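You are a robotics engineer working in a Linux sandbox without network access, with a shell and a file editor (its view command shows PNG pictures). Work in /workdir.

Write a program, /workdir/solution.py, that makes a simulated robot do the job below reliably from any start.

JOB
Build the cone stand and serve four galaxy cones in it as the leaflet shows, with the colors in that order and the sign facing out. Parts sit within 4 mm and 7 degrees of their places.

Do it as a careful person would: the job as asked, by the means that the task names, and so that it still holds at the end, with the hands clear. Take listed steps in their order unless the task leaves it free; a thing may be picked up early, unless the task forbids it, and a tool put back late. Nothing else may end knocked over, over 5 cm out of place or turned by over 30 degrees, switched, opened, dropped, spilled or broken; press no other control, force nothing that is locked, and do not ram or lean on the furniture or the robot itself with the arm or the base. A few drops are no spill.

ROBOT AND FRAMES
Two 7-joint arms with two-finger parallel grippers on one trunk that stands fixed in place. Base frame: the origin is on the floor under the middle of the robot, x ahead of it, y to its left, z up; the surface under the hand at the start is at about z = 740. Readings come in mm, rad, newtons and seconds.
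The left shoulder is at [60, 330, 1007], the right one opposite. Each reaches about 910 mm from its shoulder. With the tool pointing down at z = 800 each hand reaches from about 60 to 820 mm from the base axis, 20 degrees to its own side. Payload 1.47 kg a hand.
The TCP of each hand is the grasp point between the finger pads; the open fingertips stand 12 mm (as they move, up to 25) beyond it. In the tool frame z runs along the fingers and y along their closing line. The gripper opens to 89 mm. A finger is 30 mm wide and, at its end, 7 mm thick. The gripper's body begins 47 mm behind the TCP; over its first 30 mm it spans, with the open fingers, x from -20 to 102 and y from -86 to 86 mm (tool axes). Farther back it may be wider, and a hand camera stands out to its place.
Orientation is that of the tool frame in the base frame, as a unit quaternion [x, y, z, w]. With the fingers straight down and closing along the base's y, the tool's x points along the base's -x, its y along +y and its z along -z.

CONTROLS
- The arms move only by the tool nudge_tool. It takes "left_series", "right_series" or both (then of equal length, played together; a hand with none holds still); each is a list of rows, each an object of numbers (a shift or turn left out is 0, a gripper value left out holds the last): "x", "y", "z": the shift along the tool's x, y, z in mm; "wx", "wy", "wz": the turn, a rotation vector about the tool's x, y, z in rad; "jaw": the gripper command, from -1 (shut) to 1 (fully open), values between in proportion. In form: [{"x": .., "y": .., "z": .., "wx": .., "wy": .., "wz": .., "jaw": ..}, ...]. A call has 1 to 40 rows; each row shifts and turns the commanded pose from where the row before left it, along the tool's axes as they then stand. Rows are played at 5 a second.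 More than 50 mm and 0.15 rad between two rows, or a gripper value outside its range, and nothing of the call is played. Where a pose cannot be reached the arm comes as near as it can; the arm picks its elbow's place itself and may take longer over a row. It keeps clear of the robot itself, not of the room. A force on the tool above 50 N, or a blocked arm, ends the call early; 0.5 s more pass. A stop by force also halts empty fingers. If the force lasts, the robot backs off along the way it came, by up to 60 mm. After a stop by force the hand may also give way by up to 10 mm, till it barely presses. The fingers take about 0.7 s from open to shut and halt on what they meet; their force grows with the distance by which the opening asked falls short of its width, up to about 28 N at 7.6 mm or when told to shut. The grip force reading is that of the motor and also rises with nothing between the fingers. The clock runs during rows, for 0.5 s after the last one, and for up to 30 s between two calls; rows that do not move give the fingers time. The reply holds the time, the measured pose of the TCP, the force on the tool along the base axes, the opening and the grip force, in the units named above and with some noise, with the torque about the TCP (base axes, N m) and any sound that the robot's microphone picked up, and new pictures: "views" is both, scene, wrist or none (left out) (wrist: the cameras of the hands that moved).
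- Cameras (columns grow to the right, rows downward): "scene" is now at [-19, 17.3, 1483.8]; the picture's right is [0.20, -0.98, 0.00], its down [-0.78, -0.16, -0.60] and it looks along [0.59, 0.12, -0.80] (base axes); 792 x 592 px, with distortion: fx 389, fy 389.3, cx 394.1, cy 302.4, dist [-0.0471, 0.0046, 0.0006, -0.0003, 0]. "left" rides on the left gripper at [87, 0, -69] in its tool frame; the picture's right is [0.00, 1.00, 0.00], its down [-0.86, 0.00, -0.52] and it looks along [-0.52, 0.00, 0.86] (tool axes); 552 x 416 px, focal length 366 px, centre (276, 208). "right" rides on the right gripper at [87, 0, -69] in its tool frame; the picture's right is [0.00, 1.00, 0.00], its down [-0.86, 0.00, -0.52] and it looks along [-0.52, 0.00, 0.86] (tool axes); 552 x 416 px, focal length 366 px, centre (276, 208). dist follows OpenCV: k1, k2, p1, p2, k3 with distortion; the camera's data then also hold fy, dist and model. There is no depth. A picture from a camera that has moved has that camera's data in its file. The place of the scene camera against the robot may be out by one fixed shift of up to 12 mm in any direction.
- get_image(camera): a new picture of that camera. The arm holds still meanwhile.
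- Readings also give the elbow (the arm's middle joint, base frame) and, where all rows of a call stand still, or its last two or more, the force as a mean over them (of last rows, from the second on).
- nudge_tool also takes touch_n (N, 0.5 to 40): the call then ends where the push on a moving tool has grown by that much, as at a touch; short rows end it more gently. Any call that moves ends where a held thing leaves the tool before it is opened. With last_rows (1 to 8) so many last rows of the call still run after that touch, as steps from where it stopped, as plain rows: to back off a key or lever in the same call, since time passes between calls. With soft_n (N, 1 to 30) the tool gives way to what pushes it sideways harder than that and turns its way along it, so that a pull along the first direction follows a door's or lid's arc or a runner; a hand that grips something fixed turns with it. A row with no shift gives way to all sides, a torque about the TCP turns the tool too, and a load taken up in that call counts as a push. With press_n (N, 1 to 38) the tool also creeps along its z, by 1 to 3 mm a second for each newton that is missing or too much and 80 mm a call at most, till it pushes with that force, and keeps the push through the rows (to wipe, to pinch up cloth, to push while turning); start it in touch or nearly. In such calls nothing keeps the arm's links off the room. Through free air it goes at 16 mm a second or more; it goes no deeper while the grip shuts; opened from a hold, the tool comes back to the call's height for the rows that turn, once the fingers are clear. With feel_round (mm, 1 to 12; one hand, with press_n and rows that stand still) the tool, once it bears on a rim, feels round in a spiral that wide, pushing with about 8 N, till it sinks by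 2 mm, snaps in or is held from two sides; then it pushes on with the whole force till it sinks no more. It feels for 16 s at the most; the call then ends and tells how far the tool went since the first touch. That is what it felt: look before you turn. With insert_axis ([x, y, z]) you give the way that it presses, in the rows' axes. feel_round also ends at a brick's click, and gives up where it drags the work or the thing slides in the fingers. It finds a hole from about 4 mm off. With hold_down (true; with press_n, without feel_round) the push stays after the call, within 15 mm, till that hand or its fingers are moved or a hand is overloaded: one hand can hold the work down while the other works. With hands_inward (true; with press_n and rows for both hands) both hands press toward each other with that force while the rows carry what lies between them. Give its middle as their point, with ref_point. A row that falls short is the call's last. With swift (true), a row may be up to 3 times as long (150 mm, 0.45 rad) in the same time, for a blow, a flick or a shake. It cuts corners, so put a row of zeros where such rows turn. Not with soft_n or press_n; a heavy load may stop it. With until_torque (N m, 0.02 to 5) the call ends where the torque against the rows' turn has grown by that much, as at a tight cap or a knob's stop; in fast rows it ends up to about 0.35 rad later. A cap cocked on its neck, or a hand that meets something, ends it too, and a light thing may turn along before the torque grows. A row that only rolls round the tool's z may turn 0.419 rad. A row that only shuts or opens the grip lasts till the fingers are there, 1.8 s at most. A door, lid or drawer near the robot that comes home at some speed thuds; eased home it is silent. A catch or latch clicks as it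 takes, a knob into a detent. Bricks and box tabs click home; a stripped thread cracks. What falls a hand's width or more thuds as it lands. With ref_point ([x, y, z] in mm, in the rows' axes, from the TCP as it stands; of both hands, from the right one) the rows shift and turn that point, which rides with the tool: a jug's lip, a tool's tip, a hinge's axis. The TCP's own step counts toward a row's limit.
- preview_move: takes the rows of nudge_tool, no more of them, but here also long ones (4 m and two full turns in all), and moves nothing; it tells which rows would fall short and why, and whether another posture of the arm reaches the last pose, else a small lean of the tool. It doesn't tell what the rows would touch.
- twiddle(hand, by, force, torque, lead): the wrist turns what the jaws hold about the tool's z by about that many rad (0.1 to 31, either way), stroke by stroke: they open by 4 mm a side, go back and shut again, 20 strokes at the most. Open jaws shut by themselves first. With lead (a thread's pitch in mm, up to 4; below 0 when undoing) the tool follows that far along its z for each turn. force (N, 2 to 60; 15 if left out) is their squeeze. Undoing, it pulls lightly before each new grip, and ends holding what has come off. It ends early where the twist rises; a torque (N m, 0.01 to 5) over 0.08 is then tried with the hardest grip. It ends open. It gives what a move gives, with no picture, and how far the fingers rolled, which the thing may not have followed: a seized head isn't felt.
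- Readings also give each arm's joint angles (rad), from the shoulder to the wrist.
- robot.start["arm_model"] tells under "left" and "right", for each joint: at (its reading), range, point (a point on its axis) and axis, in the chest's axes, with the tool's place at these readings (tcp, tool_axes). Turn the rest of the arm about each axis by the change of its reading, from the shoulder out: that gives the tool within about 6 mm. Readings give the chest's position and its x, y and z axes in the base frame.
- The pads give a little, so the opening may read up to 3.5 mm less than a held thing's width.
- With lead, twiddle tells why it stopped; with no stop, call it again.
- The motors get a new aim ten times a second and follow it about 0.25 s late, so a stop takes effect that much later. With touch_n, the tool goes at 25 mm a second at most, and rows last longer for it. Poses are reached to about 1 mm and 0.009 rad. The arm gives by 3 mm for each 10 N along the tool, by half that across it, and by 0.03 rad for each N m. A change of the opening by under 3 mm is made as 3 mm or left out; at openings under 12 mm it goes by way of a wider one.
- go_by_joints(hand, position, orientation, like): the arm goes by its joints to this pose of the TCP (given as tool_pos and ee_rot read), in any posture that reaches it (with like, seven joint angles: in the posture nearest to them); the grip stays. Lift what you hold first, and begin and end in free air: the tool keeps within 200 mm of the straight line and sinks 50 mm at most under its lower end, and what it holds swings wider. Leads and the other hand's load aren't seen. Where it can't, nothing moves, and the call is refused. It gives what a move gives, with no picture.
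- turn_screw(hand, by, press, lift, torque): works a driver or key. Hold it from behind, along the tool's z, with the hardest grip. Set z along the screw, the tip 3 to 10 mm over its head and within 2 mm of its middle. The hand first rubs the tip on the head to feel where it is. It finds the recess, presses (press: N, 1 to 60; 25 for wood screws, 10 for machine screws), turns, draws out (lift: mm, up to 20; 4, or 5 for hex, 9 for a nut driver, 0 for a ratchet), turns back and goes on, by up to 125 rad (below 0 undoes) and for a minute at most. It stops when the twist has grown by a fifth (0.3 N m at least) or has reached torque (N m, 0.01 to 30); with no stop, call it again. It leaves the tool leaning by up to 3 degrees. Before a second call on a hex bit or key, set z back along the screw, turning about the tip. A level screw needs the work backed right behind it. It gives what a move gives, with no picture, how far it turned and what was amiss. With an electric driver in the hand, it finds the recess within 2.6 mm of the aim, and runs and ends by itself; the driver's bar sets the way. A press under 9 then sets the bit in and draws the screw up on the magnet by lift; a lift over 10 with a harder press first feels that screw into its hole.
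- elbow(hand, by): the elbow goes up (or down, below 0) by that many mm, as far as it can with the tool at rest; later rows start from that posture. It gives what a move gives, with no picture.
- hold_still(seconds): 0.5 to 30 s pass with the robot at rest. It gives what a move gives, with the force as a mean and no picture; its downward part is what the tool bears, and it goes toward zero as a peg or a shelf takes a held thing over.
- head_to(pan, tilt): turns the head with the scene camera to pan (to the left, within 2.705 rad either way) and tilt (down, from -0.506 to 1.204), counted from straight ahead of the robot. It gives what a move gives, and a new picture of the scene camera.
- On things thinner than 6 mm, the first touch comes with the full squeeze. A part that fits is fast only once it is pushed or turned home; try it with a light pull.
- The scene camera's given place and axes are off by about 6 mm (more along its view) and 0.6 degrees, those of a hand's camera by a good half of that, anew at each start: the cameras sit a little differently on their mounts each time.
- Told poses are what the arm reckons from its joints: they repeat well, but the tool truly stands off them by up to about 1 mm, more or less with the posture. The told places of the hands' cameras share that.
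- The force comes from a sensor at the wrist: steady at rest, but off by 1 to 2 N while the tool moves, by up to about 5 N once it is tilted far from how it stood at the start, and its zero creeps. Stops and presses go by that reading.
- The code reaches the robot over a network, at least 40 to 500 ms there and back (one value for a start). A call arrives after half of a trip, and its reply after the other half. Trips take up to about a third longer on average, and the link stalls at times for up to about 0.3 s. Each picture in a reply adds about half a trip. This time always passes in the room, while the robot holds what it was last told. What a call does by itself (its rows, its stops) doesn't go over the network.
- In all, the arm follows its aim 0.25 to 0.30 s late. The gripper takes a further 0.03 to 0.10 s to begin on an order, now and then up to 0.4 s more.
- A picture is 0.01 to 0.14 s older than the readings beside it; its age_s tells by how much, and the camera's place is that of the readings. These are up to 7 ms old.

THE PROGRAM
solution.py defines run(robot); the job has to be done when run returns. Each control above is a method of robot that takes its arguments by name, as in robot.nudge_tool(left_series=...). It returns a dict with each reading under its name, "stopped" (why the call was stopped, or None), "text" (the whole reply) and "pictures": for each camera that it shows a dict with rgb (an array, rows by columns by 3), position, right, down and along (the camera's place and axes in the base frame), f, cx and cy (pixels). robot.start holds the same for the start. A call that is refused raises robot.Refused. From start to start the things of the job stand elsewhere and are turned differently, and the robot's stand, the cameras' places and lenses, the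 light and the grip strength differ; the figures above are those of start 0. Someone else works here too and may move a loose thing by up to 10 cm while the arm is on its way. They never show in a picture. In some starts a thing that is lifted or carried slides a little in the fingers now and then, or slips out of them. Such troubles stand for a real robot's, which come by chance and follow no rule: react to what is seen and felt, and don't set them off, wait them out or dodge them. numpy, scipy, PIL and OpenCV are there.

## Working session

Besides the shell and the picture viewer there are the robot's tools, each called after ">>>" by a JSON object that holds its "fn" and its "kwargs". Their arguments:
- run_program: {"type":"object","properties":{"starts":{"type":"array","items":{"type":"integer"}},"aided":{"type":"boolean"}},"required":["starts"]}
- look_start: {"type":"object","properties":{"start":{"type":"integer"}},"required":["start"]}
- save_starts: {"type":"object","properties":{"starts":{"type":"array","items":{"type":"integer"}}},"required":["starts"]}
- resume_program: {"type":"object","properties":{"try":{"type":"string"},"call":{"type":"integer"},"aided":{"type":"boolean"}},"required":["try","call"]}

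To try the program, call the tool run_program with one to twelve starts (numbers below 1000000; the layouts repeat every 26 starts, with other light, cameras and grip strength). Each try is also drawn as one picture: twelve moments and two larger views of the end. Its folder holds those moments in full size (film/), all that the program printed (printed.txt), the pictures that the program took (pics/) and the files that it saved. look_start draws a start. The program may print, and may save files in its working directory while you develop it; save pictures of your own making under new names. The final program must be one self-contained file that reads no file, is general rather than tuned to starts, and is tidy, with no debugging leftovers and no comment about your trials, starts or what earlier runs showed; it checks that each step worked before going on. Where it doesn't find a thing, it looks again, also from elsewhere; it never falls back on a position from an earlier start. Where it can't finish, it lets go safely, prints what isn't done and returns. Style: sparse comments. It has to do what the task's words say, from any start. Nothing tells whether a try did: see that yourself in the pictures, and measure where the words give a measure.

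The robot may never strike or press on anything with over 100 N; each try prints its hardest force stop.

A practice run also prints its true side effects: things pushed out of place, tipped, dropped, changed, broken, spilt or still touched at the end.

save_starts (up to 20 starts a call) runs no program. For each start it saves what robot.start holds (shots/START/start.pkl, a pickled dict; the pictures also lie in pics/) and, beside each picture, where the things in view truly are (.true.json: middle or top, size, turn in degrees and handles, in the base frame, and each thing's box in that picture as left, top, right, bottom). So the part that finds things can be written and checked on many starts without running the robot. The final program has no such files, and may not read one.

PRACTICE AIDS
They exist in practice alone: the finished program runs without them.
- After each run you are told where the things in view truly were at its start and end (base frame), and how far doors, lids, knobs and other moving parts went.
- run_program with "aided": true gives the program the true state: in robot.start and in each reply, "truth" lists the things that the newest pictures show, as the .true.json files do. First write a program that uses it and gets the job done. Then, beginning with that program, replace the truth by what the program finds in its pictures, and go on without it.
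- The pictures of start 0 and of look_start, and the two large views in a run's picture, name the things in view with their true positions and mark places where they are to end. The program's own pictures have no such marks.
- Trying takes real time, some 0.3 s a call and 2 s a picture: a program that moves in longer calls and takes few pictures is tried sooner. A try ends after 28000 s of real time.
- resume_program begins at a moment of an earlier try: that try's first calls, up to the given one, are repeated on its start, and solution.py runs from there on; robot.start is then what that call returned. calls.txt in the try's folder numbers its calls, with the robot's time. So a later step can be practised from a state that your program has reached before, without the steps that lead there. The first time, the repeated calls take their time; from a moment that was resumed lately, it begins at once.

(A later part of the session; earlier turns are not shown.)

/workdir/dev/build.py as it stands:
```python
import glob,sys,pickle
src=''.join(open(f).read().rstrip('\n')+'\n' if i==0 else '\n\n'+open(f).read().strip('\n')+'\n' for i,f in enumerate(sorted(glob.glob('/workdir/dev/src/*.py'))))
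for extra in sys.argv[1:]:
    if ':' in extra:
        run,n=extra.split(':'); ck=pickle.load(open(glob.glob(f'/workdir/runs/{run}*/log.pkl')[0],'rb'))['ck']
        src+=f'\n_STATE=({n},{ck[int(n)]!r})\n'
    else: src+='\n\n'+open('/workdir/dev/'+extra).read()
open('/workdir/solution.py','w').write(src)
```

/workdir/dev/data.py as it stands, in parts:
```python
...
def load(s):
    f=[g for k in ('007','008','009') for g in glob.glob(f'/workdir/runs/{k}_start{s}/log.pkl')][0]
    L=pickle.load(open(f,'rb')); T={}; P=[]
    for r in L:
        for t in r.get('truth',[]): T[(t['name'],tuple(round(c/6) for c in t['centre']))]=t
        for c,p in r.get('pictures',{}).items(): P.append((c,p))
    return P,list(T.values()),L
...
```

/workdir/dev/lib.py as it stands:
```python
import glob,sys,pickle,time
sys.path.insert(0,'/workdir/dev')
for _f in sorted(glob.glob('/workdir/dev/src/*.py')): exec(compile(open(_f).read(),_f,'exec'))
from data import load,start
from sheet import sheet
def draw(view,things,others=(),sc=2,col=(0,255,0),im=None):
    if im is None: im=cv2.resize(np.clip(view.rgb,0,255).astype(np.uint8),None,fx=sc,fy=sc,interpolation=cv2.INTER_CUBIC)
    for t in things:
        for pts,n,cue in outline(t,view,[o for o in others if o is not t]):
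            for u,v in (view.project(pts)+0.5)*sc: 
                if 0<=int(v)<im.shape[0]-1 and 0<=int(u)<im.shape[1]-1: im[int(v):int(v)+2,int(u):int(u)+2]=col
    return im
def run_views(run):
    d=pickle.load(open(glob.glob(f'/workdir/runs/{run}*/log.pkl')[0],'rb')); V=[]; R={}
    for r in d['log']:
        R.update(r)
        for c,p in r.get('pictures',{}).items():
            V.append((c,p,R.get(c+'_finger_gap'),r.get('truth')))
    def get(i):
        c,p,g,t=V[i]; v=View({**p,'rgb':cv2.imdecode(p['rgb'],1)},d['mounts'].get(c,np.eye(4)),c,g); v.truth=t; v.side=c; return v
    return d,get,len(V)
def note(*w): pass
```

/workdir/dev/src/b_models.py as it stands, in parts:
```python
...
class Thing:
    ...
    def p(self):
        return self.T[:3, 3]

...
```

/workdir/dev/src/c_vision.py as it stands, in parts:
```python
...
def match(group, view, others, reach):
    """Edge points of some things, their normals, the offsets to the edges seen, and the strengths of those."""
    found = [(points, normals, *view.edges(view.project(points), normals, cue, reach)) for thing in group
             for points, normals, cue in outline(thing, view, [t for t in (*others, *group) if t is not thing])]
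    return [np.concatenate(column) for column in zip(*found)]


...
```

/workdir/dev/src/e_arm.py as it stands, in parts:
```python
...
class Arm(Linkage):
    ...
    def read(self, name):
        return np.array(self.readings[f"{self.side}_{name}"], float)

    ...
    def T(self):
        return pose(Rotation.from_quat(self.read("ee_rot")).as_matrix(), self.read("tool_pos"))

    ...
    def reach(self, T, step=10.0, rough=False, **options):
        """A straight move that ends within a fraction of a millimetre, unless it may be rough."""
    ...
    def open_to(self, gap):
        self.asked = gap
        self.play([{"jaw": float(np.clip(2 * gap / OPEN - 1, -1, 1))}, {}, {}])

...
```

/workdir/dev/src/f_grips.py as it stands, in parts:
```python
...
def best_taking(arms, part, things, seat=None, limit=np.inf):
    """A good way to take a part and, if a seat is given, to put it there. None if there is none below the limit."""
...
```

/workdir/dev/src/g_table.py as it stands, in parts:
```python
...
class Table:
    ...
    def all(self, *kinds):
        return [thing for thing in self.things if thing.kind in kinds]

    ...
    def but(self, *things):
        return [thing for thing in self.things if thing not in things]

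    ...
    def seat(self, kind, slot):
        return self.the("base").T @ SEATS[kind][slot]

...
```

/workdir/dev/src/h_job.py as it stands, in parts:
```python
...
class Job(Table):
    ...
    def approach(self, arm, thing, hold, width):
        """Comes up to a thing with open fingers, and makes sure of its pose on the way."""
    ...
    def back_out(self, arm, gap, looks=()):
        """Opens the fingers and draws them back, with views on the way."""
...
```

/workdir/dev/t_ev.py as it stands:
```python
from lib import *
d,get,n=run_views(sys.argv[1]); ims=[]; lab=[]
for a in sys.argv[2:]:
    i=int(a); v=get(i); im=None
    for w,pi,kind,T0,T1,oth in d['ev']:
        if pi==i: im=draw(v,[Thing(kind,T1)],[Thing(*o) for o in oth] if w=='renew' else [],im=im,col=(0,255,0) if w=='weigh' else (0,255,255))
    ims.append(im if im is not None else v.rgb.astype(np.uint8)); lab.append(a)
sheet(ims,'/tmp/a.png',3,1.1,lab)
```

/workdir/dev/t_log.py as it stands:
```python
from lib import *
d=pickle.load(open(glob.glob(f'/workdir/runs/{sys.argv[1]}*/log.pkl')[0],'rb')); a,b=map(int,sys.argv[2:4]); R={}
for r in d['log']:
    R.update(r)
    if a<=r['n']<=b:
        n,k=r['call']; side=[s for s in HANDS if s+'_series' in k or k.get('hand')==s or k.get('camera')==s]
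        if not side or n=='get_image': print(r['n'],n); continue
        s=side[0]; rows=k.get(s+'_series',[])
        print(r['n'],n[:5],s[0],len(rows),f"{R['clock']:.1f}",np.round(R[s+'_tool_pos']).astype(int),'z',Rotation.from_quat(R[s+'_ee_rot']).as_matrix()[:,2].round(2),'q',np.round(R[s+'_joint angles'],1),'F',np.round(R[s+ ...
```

>>> {"fn": "run_program", "kwargs": {"starts": [29,32], "aided": true}}

```text
start 29: the program ran to its end; ended at 1554 s after 965 calls; force stops 0; side effects: none; picture: runs/026_start29/film.png
truly, at the start (base frame, mm): cone stand base middle [467.0, 157.0, 749.0], turned 153.0 degrees; galaxy sign middle [797.0, -115.0, 772.0], turned -90.0 degrees; stand pillar middle [702.0, -209.0, 782.0], turned 55.0 degrees; stand pillar middle [683.0, 153.0, 782.0], turned 85.0 degrees; holed rail middle [651.0, 471.0, 764.0], turned 0.0 degrees; waffle cone middle [581.0, 331.0, 754.0], turned 90.0 degrees; blue ice cream ball middle [645.0, -77.0, 771.0], turned -123.0 degrees; wafer roll middle [616.0, -148.0, 783.0], turned -90.0 degrees; waffle cone middle [378.0, 550.0, 754.0], turned -8.0 degrees; pink ice cream ball middle [345.0, -49.0, 762.0], turned 94.0 degrees; wafer roll middle [652.0, -148.0, 783.0], turned -90.0 degrees; waffle cone middle [880.0, 496.0, 754.0], turned 21.0 degrees; black ice cream ball middle [702.0, 56.0, 762.0], turned -72.0 degrees; wafer roll middle [688.0, -148.0, 783.0], turned -90.0 degrees; waffle cone middle [717.0, 646.0, 757.0], turned -145.0 degrees; purple ice cream ball middle [431.0, -128.0, 762.0], turned 60.0 degrees
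truly, at the end (base frame, mm): cone stand base middle [467.0, 157.0, 749.0], turned 153.0 degrees; galaxy sign middle [487.0, 193.0, 779.0], turned 152.0 degrees; stand pillar middle [330.0, 212.0, 791.0], turned 108.0 degrees; stand pillar middle [592.0, 76.0, 791.0], turned 77.0 degrees; holed rail middle [461.0, 143.0, 828.0], turned -27.0 degrees; waffle cone middle [492.0, 127.0, 805.0], turned 103.0 degrees; blue ice cream ball middle [553.0, 93.0, 877.0], turned -70.0 degrees; wafer roll middle [553.0, 91.0, 912.0], turned -67.0 degrees; waffle cone middle [552.0, 96.0, 806.0], turned -9.0 degrees; pink ice cream ball middle [493.0, 124.0, 877.0], turned 88.0 degrees; wafer roll middle [493.0, 123.0, 912.0], turned -64.0 degrees; waffle cone middle [371.0, 190.0, 805.0], turned 147.0 degrees; black ice cream ball middle [429.0, 158.0, 877.0], turned -44.0 degrees; wafer roll middle [429.0, 159.0, 912.0], turned -55.0 degrees; waffle cone middle [430.0, 159.0, 805.0], turned 2.0 degrees; purple ice cream ball middle [371.0, 188.0, 877.0], turned 33.0 degrees
the cone is no longer in the left hand
the cone didn't stay where it was put
the cone is no longer where it was
the cone is no longer where it was
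the cone is no longer where it was
the cone is no longer where it was
the cone is no longer where it was
the cone is no longer where it was
the cone is no longer where it was
the right hand fell short by 91 mm
the cone has swung in the hand
the cone is no longer where it was
The stand is built and the four cones are served.

start 32: the program ran to its end; ended at 1610 s after 974 calls; force stops 0; side effects: cone wafer3 broken; picture: runs/026_start32/film.png
truly, at the start (base frame, mm): cone stand base middle [511.0, 140.0, 749.0], turned -40.0 degrees; galaxy sign middle [866.0, -238.0, 772.0], turned -94.0 degrees; stand pillar middle [494.0, -145.0, 782.0], turned -151.0 degrees; stand pillar middle [692.0, -58.0, 782.0], turned -83.0 degrees; holed rail middle [701.0, 371.0, 764.0], turned 0.0 degrees; waffle cone middle [384.0, 441.0, 754.0], turned 23.0 degrees; blue ice cream ball middle [405.0, -247.0, 762.0], turned 23.0 degrees; wafer roll middle [683.0, -257.0, 783.0], turned -94.0 degrees; waffle cone middle [734.0, 252.0, 754.0], turned 20.0 degrees; pink ice cream ball middle [503.0, -73.0, 762.0], turned 178.0 degrees; wafer roll middle [719.0, -260.0, 783.0], turned -94.0 degrees; waffle cone middle [704.0, 516.0, 764.0], turned 164.0 degrees; black ice cream ball middle [588.0, -83.0, 762.0], turned -89.0 degrees; wafer roll middle [755.0, -263.0, 783.0], turned -94.0 degrees; waffle cone middle [897.0, 490.0, 757.0], turned 64.0 degrees; purple ice cream ball middle [611.0, -199.0, 771.0], turned 139.0 degrees
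truly, at the end (base frame, mm): cone stand base middle [511.0, 140.0, 749.0], turned -40.0 degrees; galaxy sign middle [484.0, 107.0, 774.0], turned -40.0 degrees; stand pillar middle [407.0, 246.0, 791.0], turned -111.0 degrees; stand pillar middle [633.0, 56.0, 791.0], turned -74.0 degrees; holed rail middle [520.0, 151.0, 828.0], turned -40.0 degrees; waffle cone middle [442.0, 217.0, 806.0], turned -7.0 degrees; blue ice cream ball middle [405.0, -247.0, 762.0], turned 23.0 degrees; wafer roll middle [680.0, -258.0, 783.0], turned -94.0 degrees; waffle cone middle [545.0, 128.0, 805.0], turned 127.0 degrees; pink ice cream ball middle [503.0, -73.0, 762.0], turned 178.0 degrees; wafer roll middle [715.0, -261.0, 783.0], turned -94.0 degrees; waffle cone middle [493.0, 173.0, 806.0], turned -155.0 degrees; black ice cream ball middle [588.0, -83.0, 762.0], turned -89.0 degrees; wafer roll middle [751.0, -264.0, 783.0], turned -94.0 degrees; waffle cone middle [358.0, -2.0, 754.0], turned 132.0 degrees; purple ice cream ball middle [608.0, -200.0, 771.0], turned 139.0 degrees
the grip on the cone failed
the grip on the cone failed
the grip on the cone failed
the cone has to be taken another way
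the grip on the cone failed
the cone has to be taken another way
the cone has to be taken another way
the cone has to be taken another way
the cone has to be taken another way
the cone has to be taken another way
the cone has to be taken another way
the cone has to be taken another way
the cone has to be taken another way
the cone has to be taken another way
the cone has to be taken another way
the cone has to be taken another way
the cone has to be taken another way
the cone has to be taken another way
the cone has to be taken another way
the cone has to be taken another way
the cone has to be taken another way
The job is not finished: too much has gone wrong.
Not in place: cone 4, ball 1, ball 2, ball 3, ball 4, wafer 1, wafer 2, wafer 3, wafer 4
```

```bash
cd /workdir/dev; python3 t_sum.py 026 | cut -c1-420
```

```text
== 026_start29
 blpiblpu
74: sign(797,-115)>0 R9 g-0.1 [p25 weigh sign d1.8/2.8° s0.96 e2.3/0°] i4.8 [p28 renew sign d4.4/0.5° s1.00 e4.1/6°]
112: pillar(682,152)>0 L0 g-0.3 i-1.5
151: pillar(702,-209)>1 R1 g-0.6 i-0.0
190: rail(650,471)>0 L2 g0.0 [p46 weigh rail d0.0/0.2° s0.99 e1.4/0°] [p47 stand base d0.6/0.0° s0.32 e0.8/0°] i-0.2
226: cone(377,550)>0 L4 g-1.3 i0.2
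263: cone(580,330)>1 L5 g-1.9 i-0.8
300: cone(716,645)>2 L5 g-1.9 [p67 weigh cone d1.9/2.1° s0.97 e1.7/1°] i-0.1
337: cone(880,495)>relay L20 g-2.9 [p74 still cone d0.0/0.0° s1.0 e4.1/1°] [p74 rest 9.91] [p74 trouble the cone is no longer in the left hand]
359: [p76 seek cone@[751, 97, 755] 0.9]
366: cone(751,97)>relay L14 g-0.9 [p80 rest 17.09] [p83 renew cone d3.9/8.6° s0.32 e12.5/8°] [p83 trouble the cone didn't stay where it was put]
400: [p85 check base d3.3/0.0° s0.94 e1.3/0°] [p85 check cone d4.9/3.9° s0.38 e13.2/14°]
411: cone(600,-330)>3 R1 [p86 renew cone d0.7/0.2° s0.12 e16.7/17°] [p86 trouble the cone is no longer where it was]
418: [p88 check cone d3.5/6.3° s0.48 e13.0/11°]
425: cone(600,-330)>3 R1 [p89 renew cone d0.9/2.8° s0.20 e15.8/14°] [p89 trouble the cone is no longer where it was]
433: [p91 check cone d3.6/5.0° s0.48 e12.6/12°]
440: cone(600,-330)>3 R1 [p92 renew cone d0.7/1.2° s0.08 e16.6/18°] [p92 trouble the cone is no longer where it was]
447: [p94 check cone d3.9/5.8° s0.46 e12.3/11°]
454: cone(600,-330)>3 R1 [p95 renew cone d1.8/2.7° s0.13 e15.6/20°] [p95 trouble the cone is no longer where it was]
461: [p97 check cone d3.2/4.6° s0.43 e13.1/12°]
469: cone(600,-330)>3 R1 [p98 renew cone d1.3/2.6° s0.33 e15.8/17°] [p98 trouble the cone is no longer where it was]
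475: [p100 check cone d3.1/4.8° s0.46 e13.6/12°]
482: cone(600,-330)>3 R2 [p101 renew cone d0.9/2.4° s0.13 e15.6/15°] [p101 trouble the cone is no longer where it was]
489: [p103 check cone d5.2/5.9° s0.52 e11.5/11°]
496: cone(605,-329)>3 R3 [p104 renew cone d2.9/4.6° s0.41 e10.6/9°] [p104 trouble the cone is no longer where it was]
503: [p106 check cone d10.1/12.0° s0.87 e1.5/1°]
510: cone(610,-329)>3 R4 g-2.7 [p110 trouble the right hand fell short by 91 mm]
536: [p110 rest 11.08] [p115 check sign d1.8/1.1° s0.34 e4.0/5°] [p115 seek sign@[487, 194, 776] 0.32 ] [p117 seek sign@[486, 195, 776] 0.71 ]
564: cone(600,-331)>3 R4 g-2.7 [p121 weigh cone d31.4/22.2° s0.89 e1.6/1°] [p121 trouble the cone has swung in the hand]
587: [p121 rest 10.31]
606: cone(599,-332)>3 R4 [p127 renew cone d2.1/0.4° s0.47 e0.8/0°] [p127 trouble the cone is no longer where it was]
611: [p129 check pink ball d1.6/5.3° s0.89 e1.9/5°]
618: cone(599,-331)>3 R5 g-2.7 i-0.8
653: pink ball(345,-49)>1 L7 g-0.1 i0.5
691: purple ball(431,-128)>3 L7 g-0.1 [p147 weigh purple ball d4.1/0.3° s0.80 e1.6/1°] i0.8
728: blue ball(645,-77)>0 R8 g0.4 i-0.1 [p157 renew blue ball d3.5/2.5° s0.81 e1.3/0°]
765: black ball(702,56)>2 L9 g-0.4 [p162 weigh black ball d2.3/1.8° s0.70 e1.1/3°] i2.0 [p164 renew black ball d3.1/3.5° s0.82 e0.7/2°]
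803: wafer(616,-148)>0 R1 g-0.2 i-1.3
840: wafer(651,-148)>1 R1 g-0.2 [p176 weigh wafer d1.3/0.5° s0.74 e1.9/0°] i-2.4 [p178 renew wafer d3.6/2.0° s0.95 e0.8/1°]
876: wafer(688,-148)>2 R1 g-0.2 i-0.2
911: wafer(724,-148)>3 R1 g-0.2 i-0.3
947: [p196 check sign d0.6/1.2° s0.61 e3.5/6°] [p196 check wafer d1.3/1.8° s0.62 e3.5/2°]
cpu 135 1546s
== 026_start32
 blpiblpu
73: sign(869,-238)>0 R15 [p22 renew sign d1.2/0.8° s0.99 e3.8/1°] g-0.1 [p25 weigh sign d2.1/1.3° s0.94 e4.9/2°] [p26 still sign d0.0/0.0° s1.0 e4.4/1°] i-3.2 [p28 renew sign d3.3/0.4° s0.97 e1.7/0°]
110: pillar(496,-144)>0 R1 g-0.6 [p33 weigh pillar d0.5/2.0° s0.57 e0.8/2°] i0.3
147: pillar(693,-57)>1 R1 g-0.2 i-1.7
184: rail(701,372)>0 L2 g-0.1 [p46 weigh rail d0.0/0.2° s0.99 e1.0/0°] i4.0
222: rail(521,151)>0 L0 g-0.1 [p54 stand base d1.6/0.0° s0.50 e0.9/0°] i3.9
259: rail(522,151)>0 L0 g-0.1 i-0.5
294: cone(384,441)>0 L4 g-2.3 i-1.2
331: cone(704,516)>1 L6 g-1.6 [p75 weigh cone d0.4/1.2° s0.98 e1.3/0°] i-0.6
368: cone(735,253)>2 L5 g-2.3 i0.2
406: [p84 drag 110 inf] g0.0
437: cone(898,489)>relay L15 g-1.2 [p94 rest 7.48] [p97 renew cone d2.5/6.4° s0.94 e3.8/6°]
473: cone(362,1)>3 L7 [p98 renew cone d5.1/3.3° s0.95 e4.3/2°] [p99 renew cone d1.1/0.3° s0.98 e5.2/2°] g-4.7 [p99 trouble the grip on the cone failed]
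495: [p101 check purple ball d4.8/1.7° s1.00 e1.1/2°] [p101 check cone d5.4/3.3° s0.93 e1.2/1°]
503: cone(360,-2)>3 R4 [p102 renew cone d4.3/0.7° s0.71 e4.1/0°] g-5.1 [p103 trouble the grip on the cone failed]
520:
528: cone(359,-2)>3 L6 [p106 renew cone d3.0/0.4° s0.62 e3.8/1°] [p107 renew cone d0.7/0.3° s0.64 e3.3/1°] g-5.8 [p107 trouble the grip on the cone failed]
544:
551: cone(359,-2)>3 R8 [p110 renew cone d8.0/4.5° s0.95 e9.4/3°] [p111 renew cone d1.3/0.6° s0.94 e8.3/3°] [p111 trouble the cone has to be taken another way]
564: [p113 check topping board d3.1/0.0° s0.97] [p113 check cone d6.3/5.3° s0.84 e2.6/2°]
572: cone(359,-2)>3 R8 [p114 renew cone d2.3/1.0° s0.61 e4.5/1°] [p115 renew cone d1.4/1.4° s0.58 e4.6/1°] g-4.7 [p115 trouble the grip on the cone failed]
591:
599: cone(359,-2)>3 R8 [p118 renew cone d7.6/5.9° s0.95 e9.7/4°] [p119 renew cone d1.6/0.7° s0.93 e8.1/3°] [p119 trouble the cone has to be taken another way]
612: [p121 check cone d6.1/5.1° s0.84 e2.5/2°]
623: cone(359,-1)>3 R8 [p122 renew cone d7.6/4.3° s0.95 e9.6/2°] [p123 renew cone d1.4/1.1° s0.93 e8.2/3°] [p123 trouble the cone has to be taken another way]
639: [p125 check cone d6.5/5.4° s0.84 e2.2/2°]
650: cone(359,-1)>3 R8 [p126 renew cone d7.7/5.0° s0.97 e9.5/3°] [p127 renew cone d1.6/0.8° s0.93 e7.9/4°] [p127 trouble the cone has to be taken another way]
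663: [p129 check cone d5.7/5.6° s0.84 e2.9/2°]
671: cone(359,-2)>3 R9 [p130 renew cone d7.4/5.3° s0.98 e9.5/3°] [p131 renew cone d1.2/0.6° s0.93 e8.4/4°] [p131 trouble the cone has to be taken another way]
684: [p133 check cone d6.1/6.1° s0.84 e2.9/2°]
692: cone(359,-2)>3 R8 [p134 renew cone d7.7/5.6° s0.97 e10.0/4°] [p135 renew cone d2.0/0.2° s0.93 e7.9/3°] [p135 trouble the cone has to be taken another way]
704: [p137 check cone d5.8/5.5° s0.84 e2.8/2°]
712: cone(359,-1)>3 R8 [p138 renew cone d7.3/5.0° s0.99 e9.6/3°] [p139 renew cone d1.7/0.3° s0.94 e7.9/3°] [p139 trouble the cone has to be taken another way]
725: [p141 check cone d6.1/5.2° s0.86 e2.0/2°]
733: cone(359,-1)>3 R8 [p142 renew cone d7.9/5.1° s0.98 e9.7/3°] [p143 renew cone d1.9/0.5° s0.94 e7.9/3°] [p143 trouble the cone has to be taken another way]
747: [p145 check cone d5.8/5.3° s0.84 e2.9/2°]
755: cone(359,-2)>3 R8 [p146 renew cone d7.6/4.6° s0.97 e9.7/3°] [p147 renew cone d1.7/0.7° s0.93 e8.2/3°] [p147 trouble the cone has to be taken another way]
768: [p149 check cone d6.8/4.9° s0.85 e1.6/1°]
776: cone(359,-1)>3 R8 [p150 renew cone d8.0/4.0° s0.97 e9.4/2°] [p151 renew cone d1.4/0.6° s0.94 e8.0/3°] [p151 trouble the cone has to be taken another way]
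795: [p153 check cone d5.8/5.1° s0.85 e2.9/2°]
809: cone(359,-2)>3 R8 [p154 renew cone d7.5/5.1° s0.98 e9.8/3°] [p155 renew cone d2.0/0.3° s0.93 e7.9/3°] [p155 trouble the cone has to be taken another way]
822: [p157 check cone d5.7/5.4° s0.85 e3.1/2°]
833: cone(359,-2)>3 R9 [p158 renew cone d7.5/5.1° s0.96 e9.8/3°] [p159 renew cone d1.8/0.4° s0.93 e8.0/3°] [p159 trouble the cone has to be taken another way]
846: [p161 check cone d5.7/5.6° s0.85 e3.2/2°]
860: cone(359,-2)>3 R9 [p162 renew cone d7.4/5.9° s0.94 e9.7/4°] [p163 renew cone d1.8/0.2° s0.93 e8.0/4°] [p163 trouble the cone has to be taken another way]
876: [p165 check cone d5.8/5.9° s0.82 e3.0/2°]
884: cone(359,-2)>3 R9 [p166 renew cone d7.5/4.8° s0.96 e9.8/3°] [p167 renew cone d1.4/0.6° s0.89 e8.5/3°] [p167 trouble the cone has to be taken another way]
897: [p169 check cone d6.5/5.5° s0.86 e2.6/2°]
905: cone(359,-2)>3 R8 [p170 renew cone d7.4/5.0° s0.97 e9.3/3°] [p171 renew cone d1.6/0.6° s0.94 e7.9/4°] [p171 trouble the cone has to be taken another way]
921: [p173 check cone d6.2/5.6° s0.87 e1.8/2°]
932: cone(359,-1)>3 R7 [p174 renew cone d7.9/4.8° s0.98 e9.6/3°] [p175 renew cone d1.7/0.7° s0.92 e7.9/3°] [p175 trouble the cone has to be taken another way]
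948: [p177 check cone d6.1/5.4° s0.81 e2.6/2°]
956: cone(359,-2)>3 R8 [p178 renew cone d7.6/5.4° s0.97 e9.5/3°] [p179 renew cone d2.0/0.1° s0.94 e7.5/3°] [p179 trouble the cone has to be taken another way]
cpu 142 1602s
```

```bash
cd /workdir/dev; export OMP_NUM_THREADS=1 OPENBLAS_NUM_THREADS=1; sed -i 's/,3,1.1,lab)/,4 if len(ims)>6 else 3,0.72 if len(ims)>6 else 0.9,lab)/' t_ev.py; python3 t_ev.py 026_start32 92 93 94 95 96 97 98 99 100 102 103 111; python3 t_log.py 026_start32 446 490 | grep -v get_image | grep -v hold_ | cut -c1-170
```

```text
446 nudge l 7 662.8 [836 516 801] z [ 0.71 -0.31 -0.63] q [-0.5  1.1  0.3  1.1  0.9  0.4 -1.6] F [0 0 0] g 34.6 
447 nudge l 1 663.6 [836 516 803] z [ 0.7  -0.31 -0.64] q [-0.5  1.1  0.3  1.1  0.9  0.4 -1.5] F [0 0 0] g 34.6 
448 nudge l 1 664.4 [836 516 800] z [ 0.71 -0.31 -0.63] q [-0.5  1.1  0.3  1.2  0.9  0.4 -1.6] F [0 0 1] g 34.6 
451 nudge l 10 668.3 [868 502 770] z [ 0.72 -0.31 -0.62] q [-0.4  1.3  0.3  0.9  0.8  0.5 -1.5] F [-1  0  0] g 34.6 
452 nudge l 1 669.1 [868 501 772] z [ 0.72 -0.31 -0.62] q [-0.4  1.3  0.3  0.9  0.8  0.5 -1.5] F [0 0 0] g 34.6 
453 nudge l 1 669.9 [868 502 771] z [ 0.73 -0.32 -0.61] q [-0.4  1.3  0.3  0.9  0.8  0.5 -1.5] F [-1  0  0] g 34.6 
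454 nudge l 3 671.3 [868 502 771] z [ 0.73 -0.32 -0.61] q [-0.4  1.3  0.3  0.9  0.8  0.5 -1.5] F [0 0 0] g 19.6 
457 nudge l 3 673.7 [868 502 783] z [ 0.72 -0.31 -0.62] q [-0.4  1.3  0.3  0.9  0.8  0.5 -1.5] F [-1  0  0] g 19.6 
458 nudge l 11 676.5 [868 502 833] z [ 0.72 -0.31 -0.62] q [-0.4  1.1  0.3  1.   0.8  0.5 -1.4] F [0 0 0] g 19.6 
461 nudge l 40 688.4 [318 -10 878] z [ 0.57  0.55 -0.61] q [ 0.9  0.4  0.5  2.1 -0.9  1.5  2.6] F [0 0 0] g 19.6 
462 nudge l 3 689.6 [337 -24 796] z [ 0.57  0.55 -0.61] q [ 0.9  0.6  0.4  2.  -1.   1.4  2.7] F [0 0 0] g 19.6 
465 nudge l 4 692.3 [336 -23 779] z [ 0.56  0.55 -0.62] q [ 0.9  0.6  0.4  2.  -1.   1.4  2.7] F [0 0 0] g 19.6 
466 nudge l 8 694.6 [336 -23 771] z [ 0.57  0.55 -0.61] q [ 0.9  0.6  0.4  2.  -1.   1.4  2.7] F [0 0 1] g 19.6 stopped in row 8 (left hand): the force on the tool change
467 nudge l 3 696.4 [336 -23 771] z [ 0.57  0.55 -0.61] q [ 0.9  0.6  0.4  2.  -1.   1.4  2.7] F [0 0 1] g 30.1 
468 nudge l 7 698.4 [311 -49 798] z [ 0.57  0.55 -0.61] q [ 1.   0.6  0.4  1.9 -1.   1.5  2.7] F [0 0 0] g 30.1 
471 nudge l 8 701.2 [296 -62 815] z [ 0.57  0.55 -0.61] q [ 1.   0.6  0.5  1.9 -0.9  1.5  2.7] F [0 0 0] g 30.1 
474 nudge l 3 704.7 [296 -62 815] z [ 0.57  0.55 -0.61] q [ 1.   0.6  0.5  1.9 -0.9  1.5  2.7] F [0 0 0] g 64.0 
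475 nudge l 36 705.7 [296 -62 816] z [ 0.57  0.55 -0.61] q [ 1.   0.6  0.5  1.9 -0.9  1.5  2.7] F [0 0 0] g 64.0 
476 elbow l 0 706.6 [296 -62 816] z [ 0.57  0.55 -0.61] q [ 1.   0.6  0.4  1.9 -0.9  1.5  2.7] F [-1  0  1] g 64.0 
477 nudge l 36 714.6 [431  74 864] z [-0.29 -0.31 -0.91] q [ 0.   0.7  0.5  1.5 -3.1 -1.1  1.2] F [0 0 1] g 64.0 
478 nudge l 1 715.4 [432  74 864] z [-0.28 -0.3  -0.91] q [ 0.1  0.7  0.5  1.5 -3.  -1.1  1.2] F [0 0 1] g 64.0 
479 nudge l 1 716.2 [432  75 864] z [-0.29 -0.3  -0.91] q [ 0.1  0.7  0.5  1.5 -3.  -1.1  1.2] F [0 0 1] g 64.0 
480 nudge l 1 717.0 [432  74 864] z [-0.29 -0.31 -0.91] q [ 0.1  0.7  0.4  1.5 -3.  -1.1  1.2] F [0 0 1] g 64.0 
481 nudge l 1 717.8 [432  74 864] z [-0.28 -0.3  -0.91] q [ 0.1  0.7  0.4  1.5 -3.  -1.1  1.1] F [ 0 -1  0] g 64.0 
482 nudge l 1 718.6 [432  75 864] z [-0.29 -0.31 -0.91] q [ 0.1  0.7  0.4  1.5 -3.  -1.1  1.1] F [0 0 0] g 64.0 
485 nudge l 8 722.0 [412  52 815] z [-0.25 -0.27 -0.93] q [ 0.4  0.7  0.1  1.6 -2.8 -1.   1. ] F [0 0 1] g 64.0 
486 nudge l 1 722.8 [412  52 815] z [-0.24 -0.27 -0.93] q [ 0.4  0.7  0.1  1.6 -2.8 -1.   1. ] F [0 0 1] g 64.0 
487 nudge l 1 723.6 [412  52 815] z [-0.24 -0.26 -0.93] q [ 0.4  0.7  0.1  1.6 -2.8 -1.   1. ] F [0 0 1] g 64.0 
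490 nudge l 10 727.5 [400  41 774] z [-0.24 -0.27 -0.93] q [ 0.4  0.8  0.   1.6 -2.7 -0.9  1. ] F [0 0 1] g 64.0 
```

View /tmp/a.png

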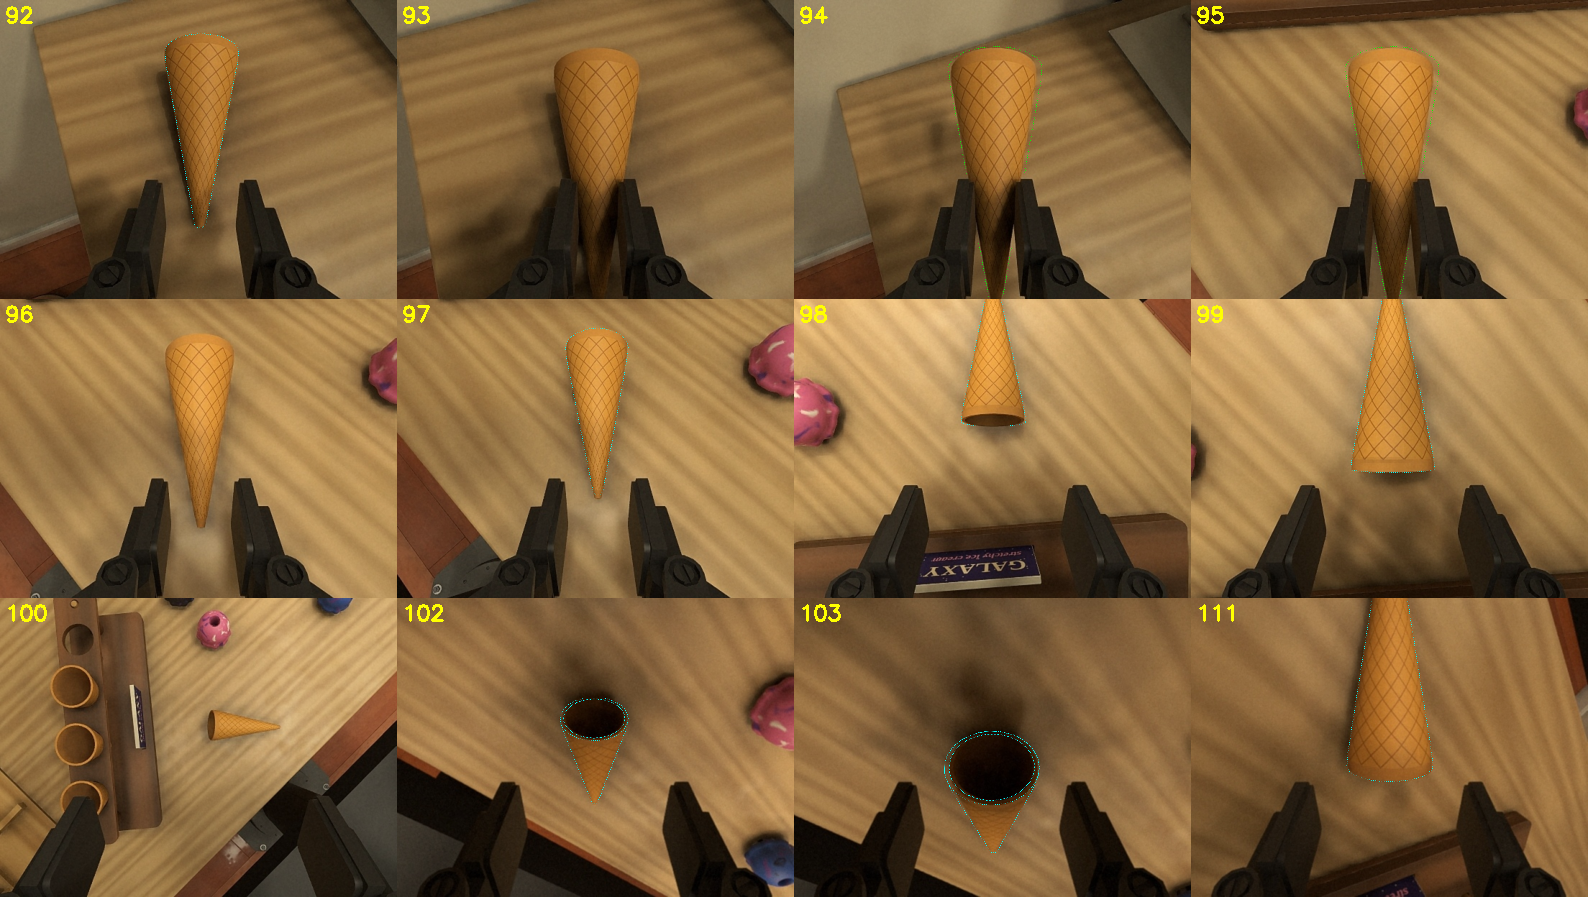

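```bash
cd /workdir/dev; export OMP_NUM_THREADS=1 OPENBLAS_NUM_THREADS=1; cat > t_grip.py <<'E'
import pickle,glob,sys,re,numpy as np
for run in sys.argv[2:]:
  for f in sorted(glob.glob(f'/workdir/runs/{run}*/log.pkl')):
    d=pickle.load(open(f,'rb'))
    if not isinstance(d,dict): continue
    L={r['n']:r for r in d['log']}
    for l in open(f.replace('log.pkl','notes.txt')):
        m=re.match(r'\[(\d+) .*gripped (.*?)@.* ([\d.]+) ([\d.]+)$',l)
        if m and sys.argv[1] in m[2]:
            n=int(m[1]); r=L[n]; s=[k for k in r['call'][1] if 'series' in k][0][:-7]; ask=(r['call'][1][s+'_series'][0]['jaw']+1)/2*88.9
            g=lambda i:[x for x in (L[j] for j in range(i,i-4,-1)) if s+'_finger_gap' in x][0]
            print(f.split('/')[-2],n,s[0],'w',m[4],'from',g(n-1)[s+'_finger_gap'],'ask %.1f'%ask,[(g(n+i)[s+'_finger_gap'],g(n+i)[s+'_grip_force']) for i in (0,1,4,7) if n+i in L])
E
python3 t_grip.py cone 025 026; grep -l "broken" ../runs/*/printed.txt; grep -n "454\b" ../runs/026_start32/calls.txt | cut -c1-300
```

```text
025_start0 236 l w 50.19 from 63.1 ask 44.9 [(48.4, 9.0), (48.4, 8.9), (44.0, 0.1), (88.8, 0.0)]
025_start0 266 l w 50.19 from 64.0 ask 44.9 [(47.6, 7.6), (47.6, 7.3), (47.6, 7.0), (47.6, 7.3)]
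025_start0 303 l w 50.19 from 64.0 ask 44.9 [(47.6, 9.5), (47.6, 9.5), (47.6, 9.3), (47.6, 9.0)]
025_start0 340 l w 50.19 from 64.0 ask 44.9 [(48.0, 9.6), (48.0, 9.2), (48.0, 8.9), (48.0, 8.8)]
025_start0 378 l w 50.19 from 64.4 ask 44.9 [(48.4, 9.6), (48.4, 9.7), (48.4, 9.6), (47.6, 8.4)]
025_start1 369 l w 50.19 from 64.5 ask 44.9 [(47.1, 6.7), (47.1, 6.7), (47.1, 6.5), (47.1, 6.6)]
025_start1 406 l w 50.19 from 63.5 ask 44.9 [(47.7, 9.4), (47.7, 9.7), (47.7, 9.6), (47.7, 9.2)]
025_start1 443 l w 50.19 from 63.9 ask 44.9 [(47.7, 9.9), (47.7, 9.8), (47.7, 9.8), (47.7, 9.8)]
025_start1 483 l w 48.11 from 58.0 ask 42.8 [(45.6, 7.1), (45.6, 7.9), (45.6, 7.4), (45.6, 7.6)]
025_start1 523 r w 50.19 from 64.5 ask 44.9 [(47.7, 8.5), (47.7, 8.1), (47.7, 8.6), (47.7, 8.5)]
026_start29 242 l w 50.19 from 63.7 ask 44.9 [(48.9, 8.6), (48.9, 8.8), (48.9, 9.1), (48.9, 8.4)]
026_start29 279 l w 50.19 from 64.5 ask 44.9 [(48.3, 8.1), (48.3, 8.3), (48.3, 8.3), (48.3, 8.3)]
026_start29 314 l w 50.19 from 64.0 ask 44.9 [(48.3, 8.6), (48.3, 8.4), (48.3, 8.6), (48.3, 8.6)]
026_start29 352 l w 38.52 from 52.9 ask 33.2 [(35.6, 5.5), (35.6, 5.9), (35.6, 5.4), (32.7, 0.1)]
026_start29 382 l w 34.35 from 43.5 ask 29.0 [(33.5, 9.1), (33.2, 8.6), (33.2, 8.5), (33.2, 8.9)]
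026_start29 526 r w 50.19 from 64.0 ask 44.9 [(47.5, 5.5), (47.5, 5.9), (47.5, 6.3), (47.5, 5.7)]
026_start29 581 r w 50.19 from 64.5 ask 44.9 [(47.5, 6.5), (47.5, 6.2), (47.5, 7.8), (47.5, 8.1)]
026_start29 634 r w 50.19 from 64.0 ask 44.9 [(47.5, 5.9), (47.5, 5.5), (47.5, 5.8), (47.5, 5.4)]
026_start32 310 l w 50.19 from 64.4 ask 44.9 [(47.9, 8.5), (47.9, 8.5), (47.9, 8.5), (47.9, 8.8)]
026_start32 347 l w 50.19 from 64.4 ask 44.9 [(48.6, 9.8), (48.6, 10.3), (48.6, 10.1), (48.6, 9.2)]
026_start32 384 l w 50.19 from 64.0 ask 44.9 [(47.9, 8.2), (47.9, 8.5), (47.9, 8.9), (47.9, 8.2)]
026_start32 422 l w 56.00 from 76.3 ask 0.0 [(56.0, 24.0), (55.6, 23.9), (88.9, 0.0), (88.9, 0.0)]
026_start32 454 l w 20.85 from 34.6 ask 15.6 [(19.6, 11.7), (19.6, 10.9), (19.6, 10.7), (19.6, 10.9)]
026_start32 493 l w 50.19 from 64.0 ask 44.9 [(45.5, 1.7), (58.4, 0.1), (88.5, 0.1), (88.5, 0.0)]
026_start32 518 r w 50.19 from 64.0 ask 44.9 [(45.1, 0.1), (58.1, 0.0), (58.1, 0.1), (58.1, 0.1)]
026_start32 542 l w 50.19 from 64.4 ask 44.9 [(44.4, 0.0), (58.4, 0.1), (88.5, 0.0), (88.5, 0.0)]
026_start32 589 r w 50.19 from 64.0 ask 44.9 [(45.5, 0.1), (58.4, 0.0), (58.4, 0.0), (58.4, 0.1)]
454:454 671.3 s nudge_tool
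```

```bash
cd /workdir/runs; ls -d 01[1-9]* 020*; for d in 01[1-9]*; do echo "== $d"; head -c 700 $d/printed.txt; done 2>/dev/null | cut -c1-220 | head -120
```

```text
011_start7
012_start7
013_start7
014_start7
015_start7
016_start7
017_start7
018_start7
019_start7
020_start10
020_start12
020_start13
020_start2
== 011_start7
Traceback (most recent call last):
  File "solution.py", line 1283, in run
    try: _J.run()
         ~~~~~~^^
  File "solution.py", line 1225, in run
    self.take(part, arm, grip, spin)
    ~~~~~~~~~^^^^^^^^^^^^^^^^^^^^^^^
  File "solution.py", line 1147, in take
    raise Trouble(f"the {part} can't be lifted that way")
<run_path>.Trouble: the sign can't be lifted that way

== 012_start7
Traceback (most recent call last):
  File "solution.py", line 1288, in run
    try: _J.run()
         ~~~~~~^^
  File "solution.py", line 1230, in run
    self.take(part, self.seat(kind, slot), arm, grip, spin)
    ~~~~~~~~~^^^^^^^^^^^^^^^^^^^^^^^^^^^^^^^^^^^^^^^^^^^^^^
  File "solution.py", line 1158, in take
    raise Trouble(f"the grip on the {part} failed")
<run_path>.Trouble: the grip on the cone failed

== 013_start7
['arm_model']
58 58.3 0.1 [0.6, -0.4, -0.4] [] clock: 408.1 | left_tool_pos: [404.1, 493.6, 774.5] | left_ee_rot: [0.245, 0.942, -0.053, 0.224] | left_fo
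55 55.3 0.0 [0.6, -0.5, -0.3] [] clock: 409.8 | left_tool_pos: [404.1, 493.6, 774.5] | left_ee_rot: [0.245, 0.942, -0.053, 0.224] | left_fo
52 52.4 0.1 [0.6, -0.5, -0.3] [] clock: 411.4 | left_tool_pos: [404.1, 493.6, 774.5] | left_ee_rot: [0.245, 0.942, -0.053, 0.224] | left_fo
49 49.1 0.1 [0.5, -0.6, -0.3] [] clock: 413.0 | left_tool_pos: [404.1, 493.6, 774.5] | left_ee_rot: [0.245, 0.942, -0.053, 0.224] | left_fo
46 48.1 7.0 [0.4, -0.5, 0.2] [] clock: 414.6 | left_tool_pos: [404.1, 493.6, 774.6] | left_ee_rot: [0.245, 0.942, -0.053, 0.22== 014_start7
49.5 49.7 0.0 [0.6, -0.6, -0.3]
48.5 48.8 0.2 [0.7, -0.7, -0.1]
47.5 48.1 0.1 [0.6, -0.6, -0.5]
46.5 46.8 0.4 [0.4, -0.6, -0.4]
45.5 45.2 0.0 [0.7, -0.4, -0.3]
44.5 44.8 0.7 [0.5, -0.6, -0.4]
48.5 48.8 0.1 [0.6, -0.7, -0.3]
47.5 47.5 0.1 [0.5, -0.7, -0.4]
== 015_start7
58 58.3 0.1 [0.6, -0.4, -0.4]
55 55.3 0.1 [0.6, -0.5, -0.3]
52 52.4 0.1 [0.5, -0.5, -0.2]
49 49.1 0.1 [0.6, -0.5, -0.3]
== 016_start7
49.5 49.7 0.0 []
48.5 48.8 1.0 []
47.5 47.2 0.1 [('stopped in row 4 (left hand)', 'the held thing left the tool; the commanded pose is now the measured one')]
46.5 46.4 0.4 []
45.5 46.1 1.5 []
44.5 46.1 3.7 []
43 45.5 6.1 []
41 44.8 11.7 []
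39 43.2 11.9 []
== 017_start7
54.5 54.7 0.0 54.7 0.1
54 54.0 0.6 54.0 0.6
53.5 54.0 2.1 54.0 1.8
53 54.0 2.4 54.0 1.6
52.5 54.0 1.7 54.0 2.0
52 54.0 4.5 54.0 4.4
51 54.0 6.3 54.0 6.9
50 54.0 21.3 54.0 21.7
48 54.0 21.7 54.0 21.4
45 54.0 18.3 54.0 18.0
0 54.0 21.4 54.0 22.4
== 018_start7
Traceback (most recent call last):
  File "solution.py", line 1320, in run
    else: _J.run()
          ~~~~~~^^
  File "solution.py", line 1226, in run
    self.build()
    ~~~~~~~~~~^^
  File "solution.py", line 1237, in build
    (cost, arm, grip, spin), part = min(plans, key=lambda pair: pair[0][0])
                                    ~~~^^^^^^^^^^^^^^^^^^^^^^^^^^^^^^^^^^^^
ValueError: min() iterable argument is empty

== 019_start7
[455. 466. 762.] 26 [ 0.87 -0.   -0.5 ] [-10.   0.  59.] [46.5] 48.4/3.6 48.1/3.9 48.1/4.7 48.1/4.9 48.1/5.4
[487. 271. 756.] 30 [ 1. -0. -0.] [-11.   0.  53.] [55, 52, 49, 46] 48.1/5.3 48.1/5.7 48.1/6.0 48.1/5.8 48.1/5.8
[529. 525. 754.] 25 [ 0.71 -0.   -0.71] [-12.   0.  65.] [53, 49.6, 46.6] 49.1/7.5 48.8/7.1 48.8/6.3 48.8/6.4 48.8/6.5
[614. 267. 755.] 12 [-0.71 -0.   -0.71] [ 8.  0. 61.] [52.5, 46.5] 49.1/7.2 48.1/2.7 48.1/4.6 48.1/3.0 48.1/4.7
```

```bash
cd /workdir/dev; export OMP_NUM_THREADS=1 OPENBLAS_NUM_THREADS=1; cat > x1.py <<'E'
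def _build(self):
    cones=sorted(self.all('cone'),key=lambda c:c.p[0])[:3]
    def rd(a): return f'{a.gap:.1f}/{float(a.read("grip_force")):.1f}'
    for k,c in enumerate(cones):
        t=best_taking(self.arms,c,self.but(c),self.seat('cone',0)); a=t.arm; hold=t.spin@t.hold
        self.approach(a,c,hold,t.width); a.reach(c.T@hold,5,touch_n=7); out=[]
        if k==0:
            for ask in np.arange(44.9,50.2,0.4):
                a.open_to(58); a.open_to(ask); out.append(f'{ask:.1f}:'+rd(a))
            a.open_to(58); a.open_to(44.9); out.append('end '+rd(a))
        if k==1:
            for ask in np.arange(45.5,39,-0.5):
                a.open_to(58); a.open_to(ask); out.append(f'{ask:.1f}:'+rd(a))
        if k==2:
            for ask in np.arange(50.5,44,-0.5):
                a.open_to(ask+3.2); a.open_to(ask); out.append(f'{ask:.1f}:'+rd(a))
        print(k,*out); self.back_out(a,64)
Job.build=_build
E
python3 build.py h.py x1.py 026_start32:294
```

```text
(no output)
```

>>> {"fn": "resume_program", "kwargs": {"try": "026_start32", "call": 294, "aided": true}}

```text
start 32: the program ran to its end; ended at 617 s after 131 calls; force stops 0; side effects: cone wafer0 broken; cone wafer2 broken; picture: runs/027_start32/film.png
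truly, at the start (base frame, mm): cone stand base middle [511.0, 140.0, 749.0], turned -40.0 degrees; galaxy sign middle [866.0, -238.0, 772.0], turned -94.0 degrees; stand pillar middle [494.0, -145.0, 782.0], turned -151.0 degrees; stand pillar middle [692.0, -58.0, 782.0], turned -83.0 degrees; holed rail middle [701.0, 371.0, 764.0], turned 0.0 degrees; waffle cone middle [384.0, 441.0, 754.0], turned 23.0 degrees; blue ice cream ball middle [405.0, -247.0, 762.0], turned 23.0 degrees; wafer roll middle [683.0, -257.0, 783.0], turned -94.0 degrees; waffle cone middle [734.0, 252.0, 754.0], turned 20.0 degrees; pink ice cream ball middle [503.0, -73.0, 762.0], turned 178.0 degrees; wafer roll middle [719.0, -260.0, 783.0], turned -94.0 degrees; waffle cone middle [704.0, 516.0, 764.0], turned 164.0 degrees; black ice cream ball middle [588.0, -83.0, 762.0], turned -89.0 degrees; wafer roll middle [755.0, -263.0, 783.0], turned -94.0 degrees; waffle cone middle [897.0, 490.0, 757.0], turned 64.0 degrees; purple ice cream ball middle [611.0, -199.0, 771.0], turned 139.0 degrees
truly, at the end (base frame, mm): cone stand base middle [511.0, 140.0, 749.0], turned -40.0 degrees; galaxy sign middle [484.0, 107.0, 774.0], turned -40.0 degrees; stand pillar middle [407.0, 246.0, 791.0], turned -111.0 degrees; stand pillar middle [633.0, 56.0, 791.0], turned -74.0 degrees; holed rail middle [520.0, 151.0, 828.0], turned -40.0 degrees; waffle cone middle [383.0, 444.0, 754.0], turned 26.0 degrees; blue ice cream ball middle [405.0, -247.0, 762.0], turned 23.0 degrees; wafer roll middle [680.0, -258.0, 783.0], turned -94.0 degrees; waffle cone middle [733.0, 254.0, 754.0], turned 25.0 degrees; pink ice cream ball middle [503.0, -73.0, 762.0], turned 178.0 degrees; wafer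 roll middle [715.0, -261.0, 783.0], turned -94.0 degrees; black ice cream ball middle [588.0, -83.0, 762.0], turned -89.0 degrees; wafer roll middle [751.0, -264.0, 783.0], turned -94.0 degrees; purple ice cream ball middle [608.0, -200.0, 771.0], turned 139.0 degrees; wafer roll middle [788.0, -267.0, 783.0], turned -98.0 degrees; cone leaflet middle [915.0, 105.0, 873.0], turned -90.0 degrees
0 44.9:47.9/8.5 45.3:47.2/3.3 45.7:47.6/3.3 46.1:47.6/2.3 46.5:47.6/3.0 46.9:47.2/0.0 47.3:47.2/0.1 47.7:47.9/0.0 48.1:47.9/0.0 48.5:47.9/0.1 48.9:49.3/0.0 49.3:49.3/0.1 49.7:50.0/0.1 50.1:50.0/0.1 end 45.1/0.0
1 45.5:49.3/8.6 45.0:48.6/10.4 44.5:48.3/11.2 44.0:47.9/10.7 43.5:47.6/10.8 43.0:46.9/11.7 42.5:46.9/11.4 42.0:46.5/11.9 41.5:45.8/12.3 41.0:45.5/12.6 40.5:45.1/12.6 40.0:45.1/13.0 39.5:44.4/13.0
2 50.5:50.8/0.0 50.0:50.0/1.3 49.5:50.0/2.0 49.0:50.0/2.6 48.5:50.0/3.7 48.0:49.7/3.8 47.5:49.7/3.5 47.0:49.3/6.0 46.5:49.3/6.2 46.0:49.3/6.9 45.5:48.6/9.1 45.0:48.3/10.0 44.5:47.9/10.2
The stand is built and the four cones are served.
```

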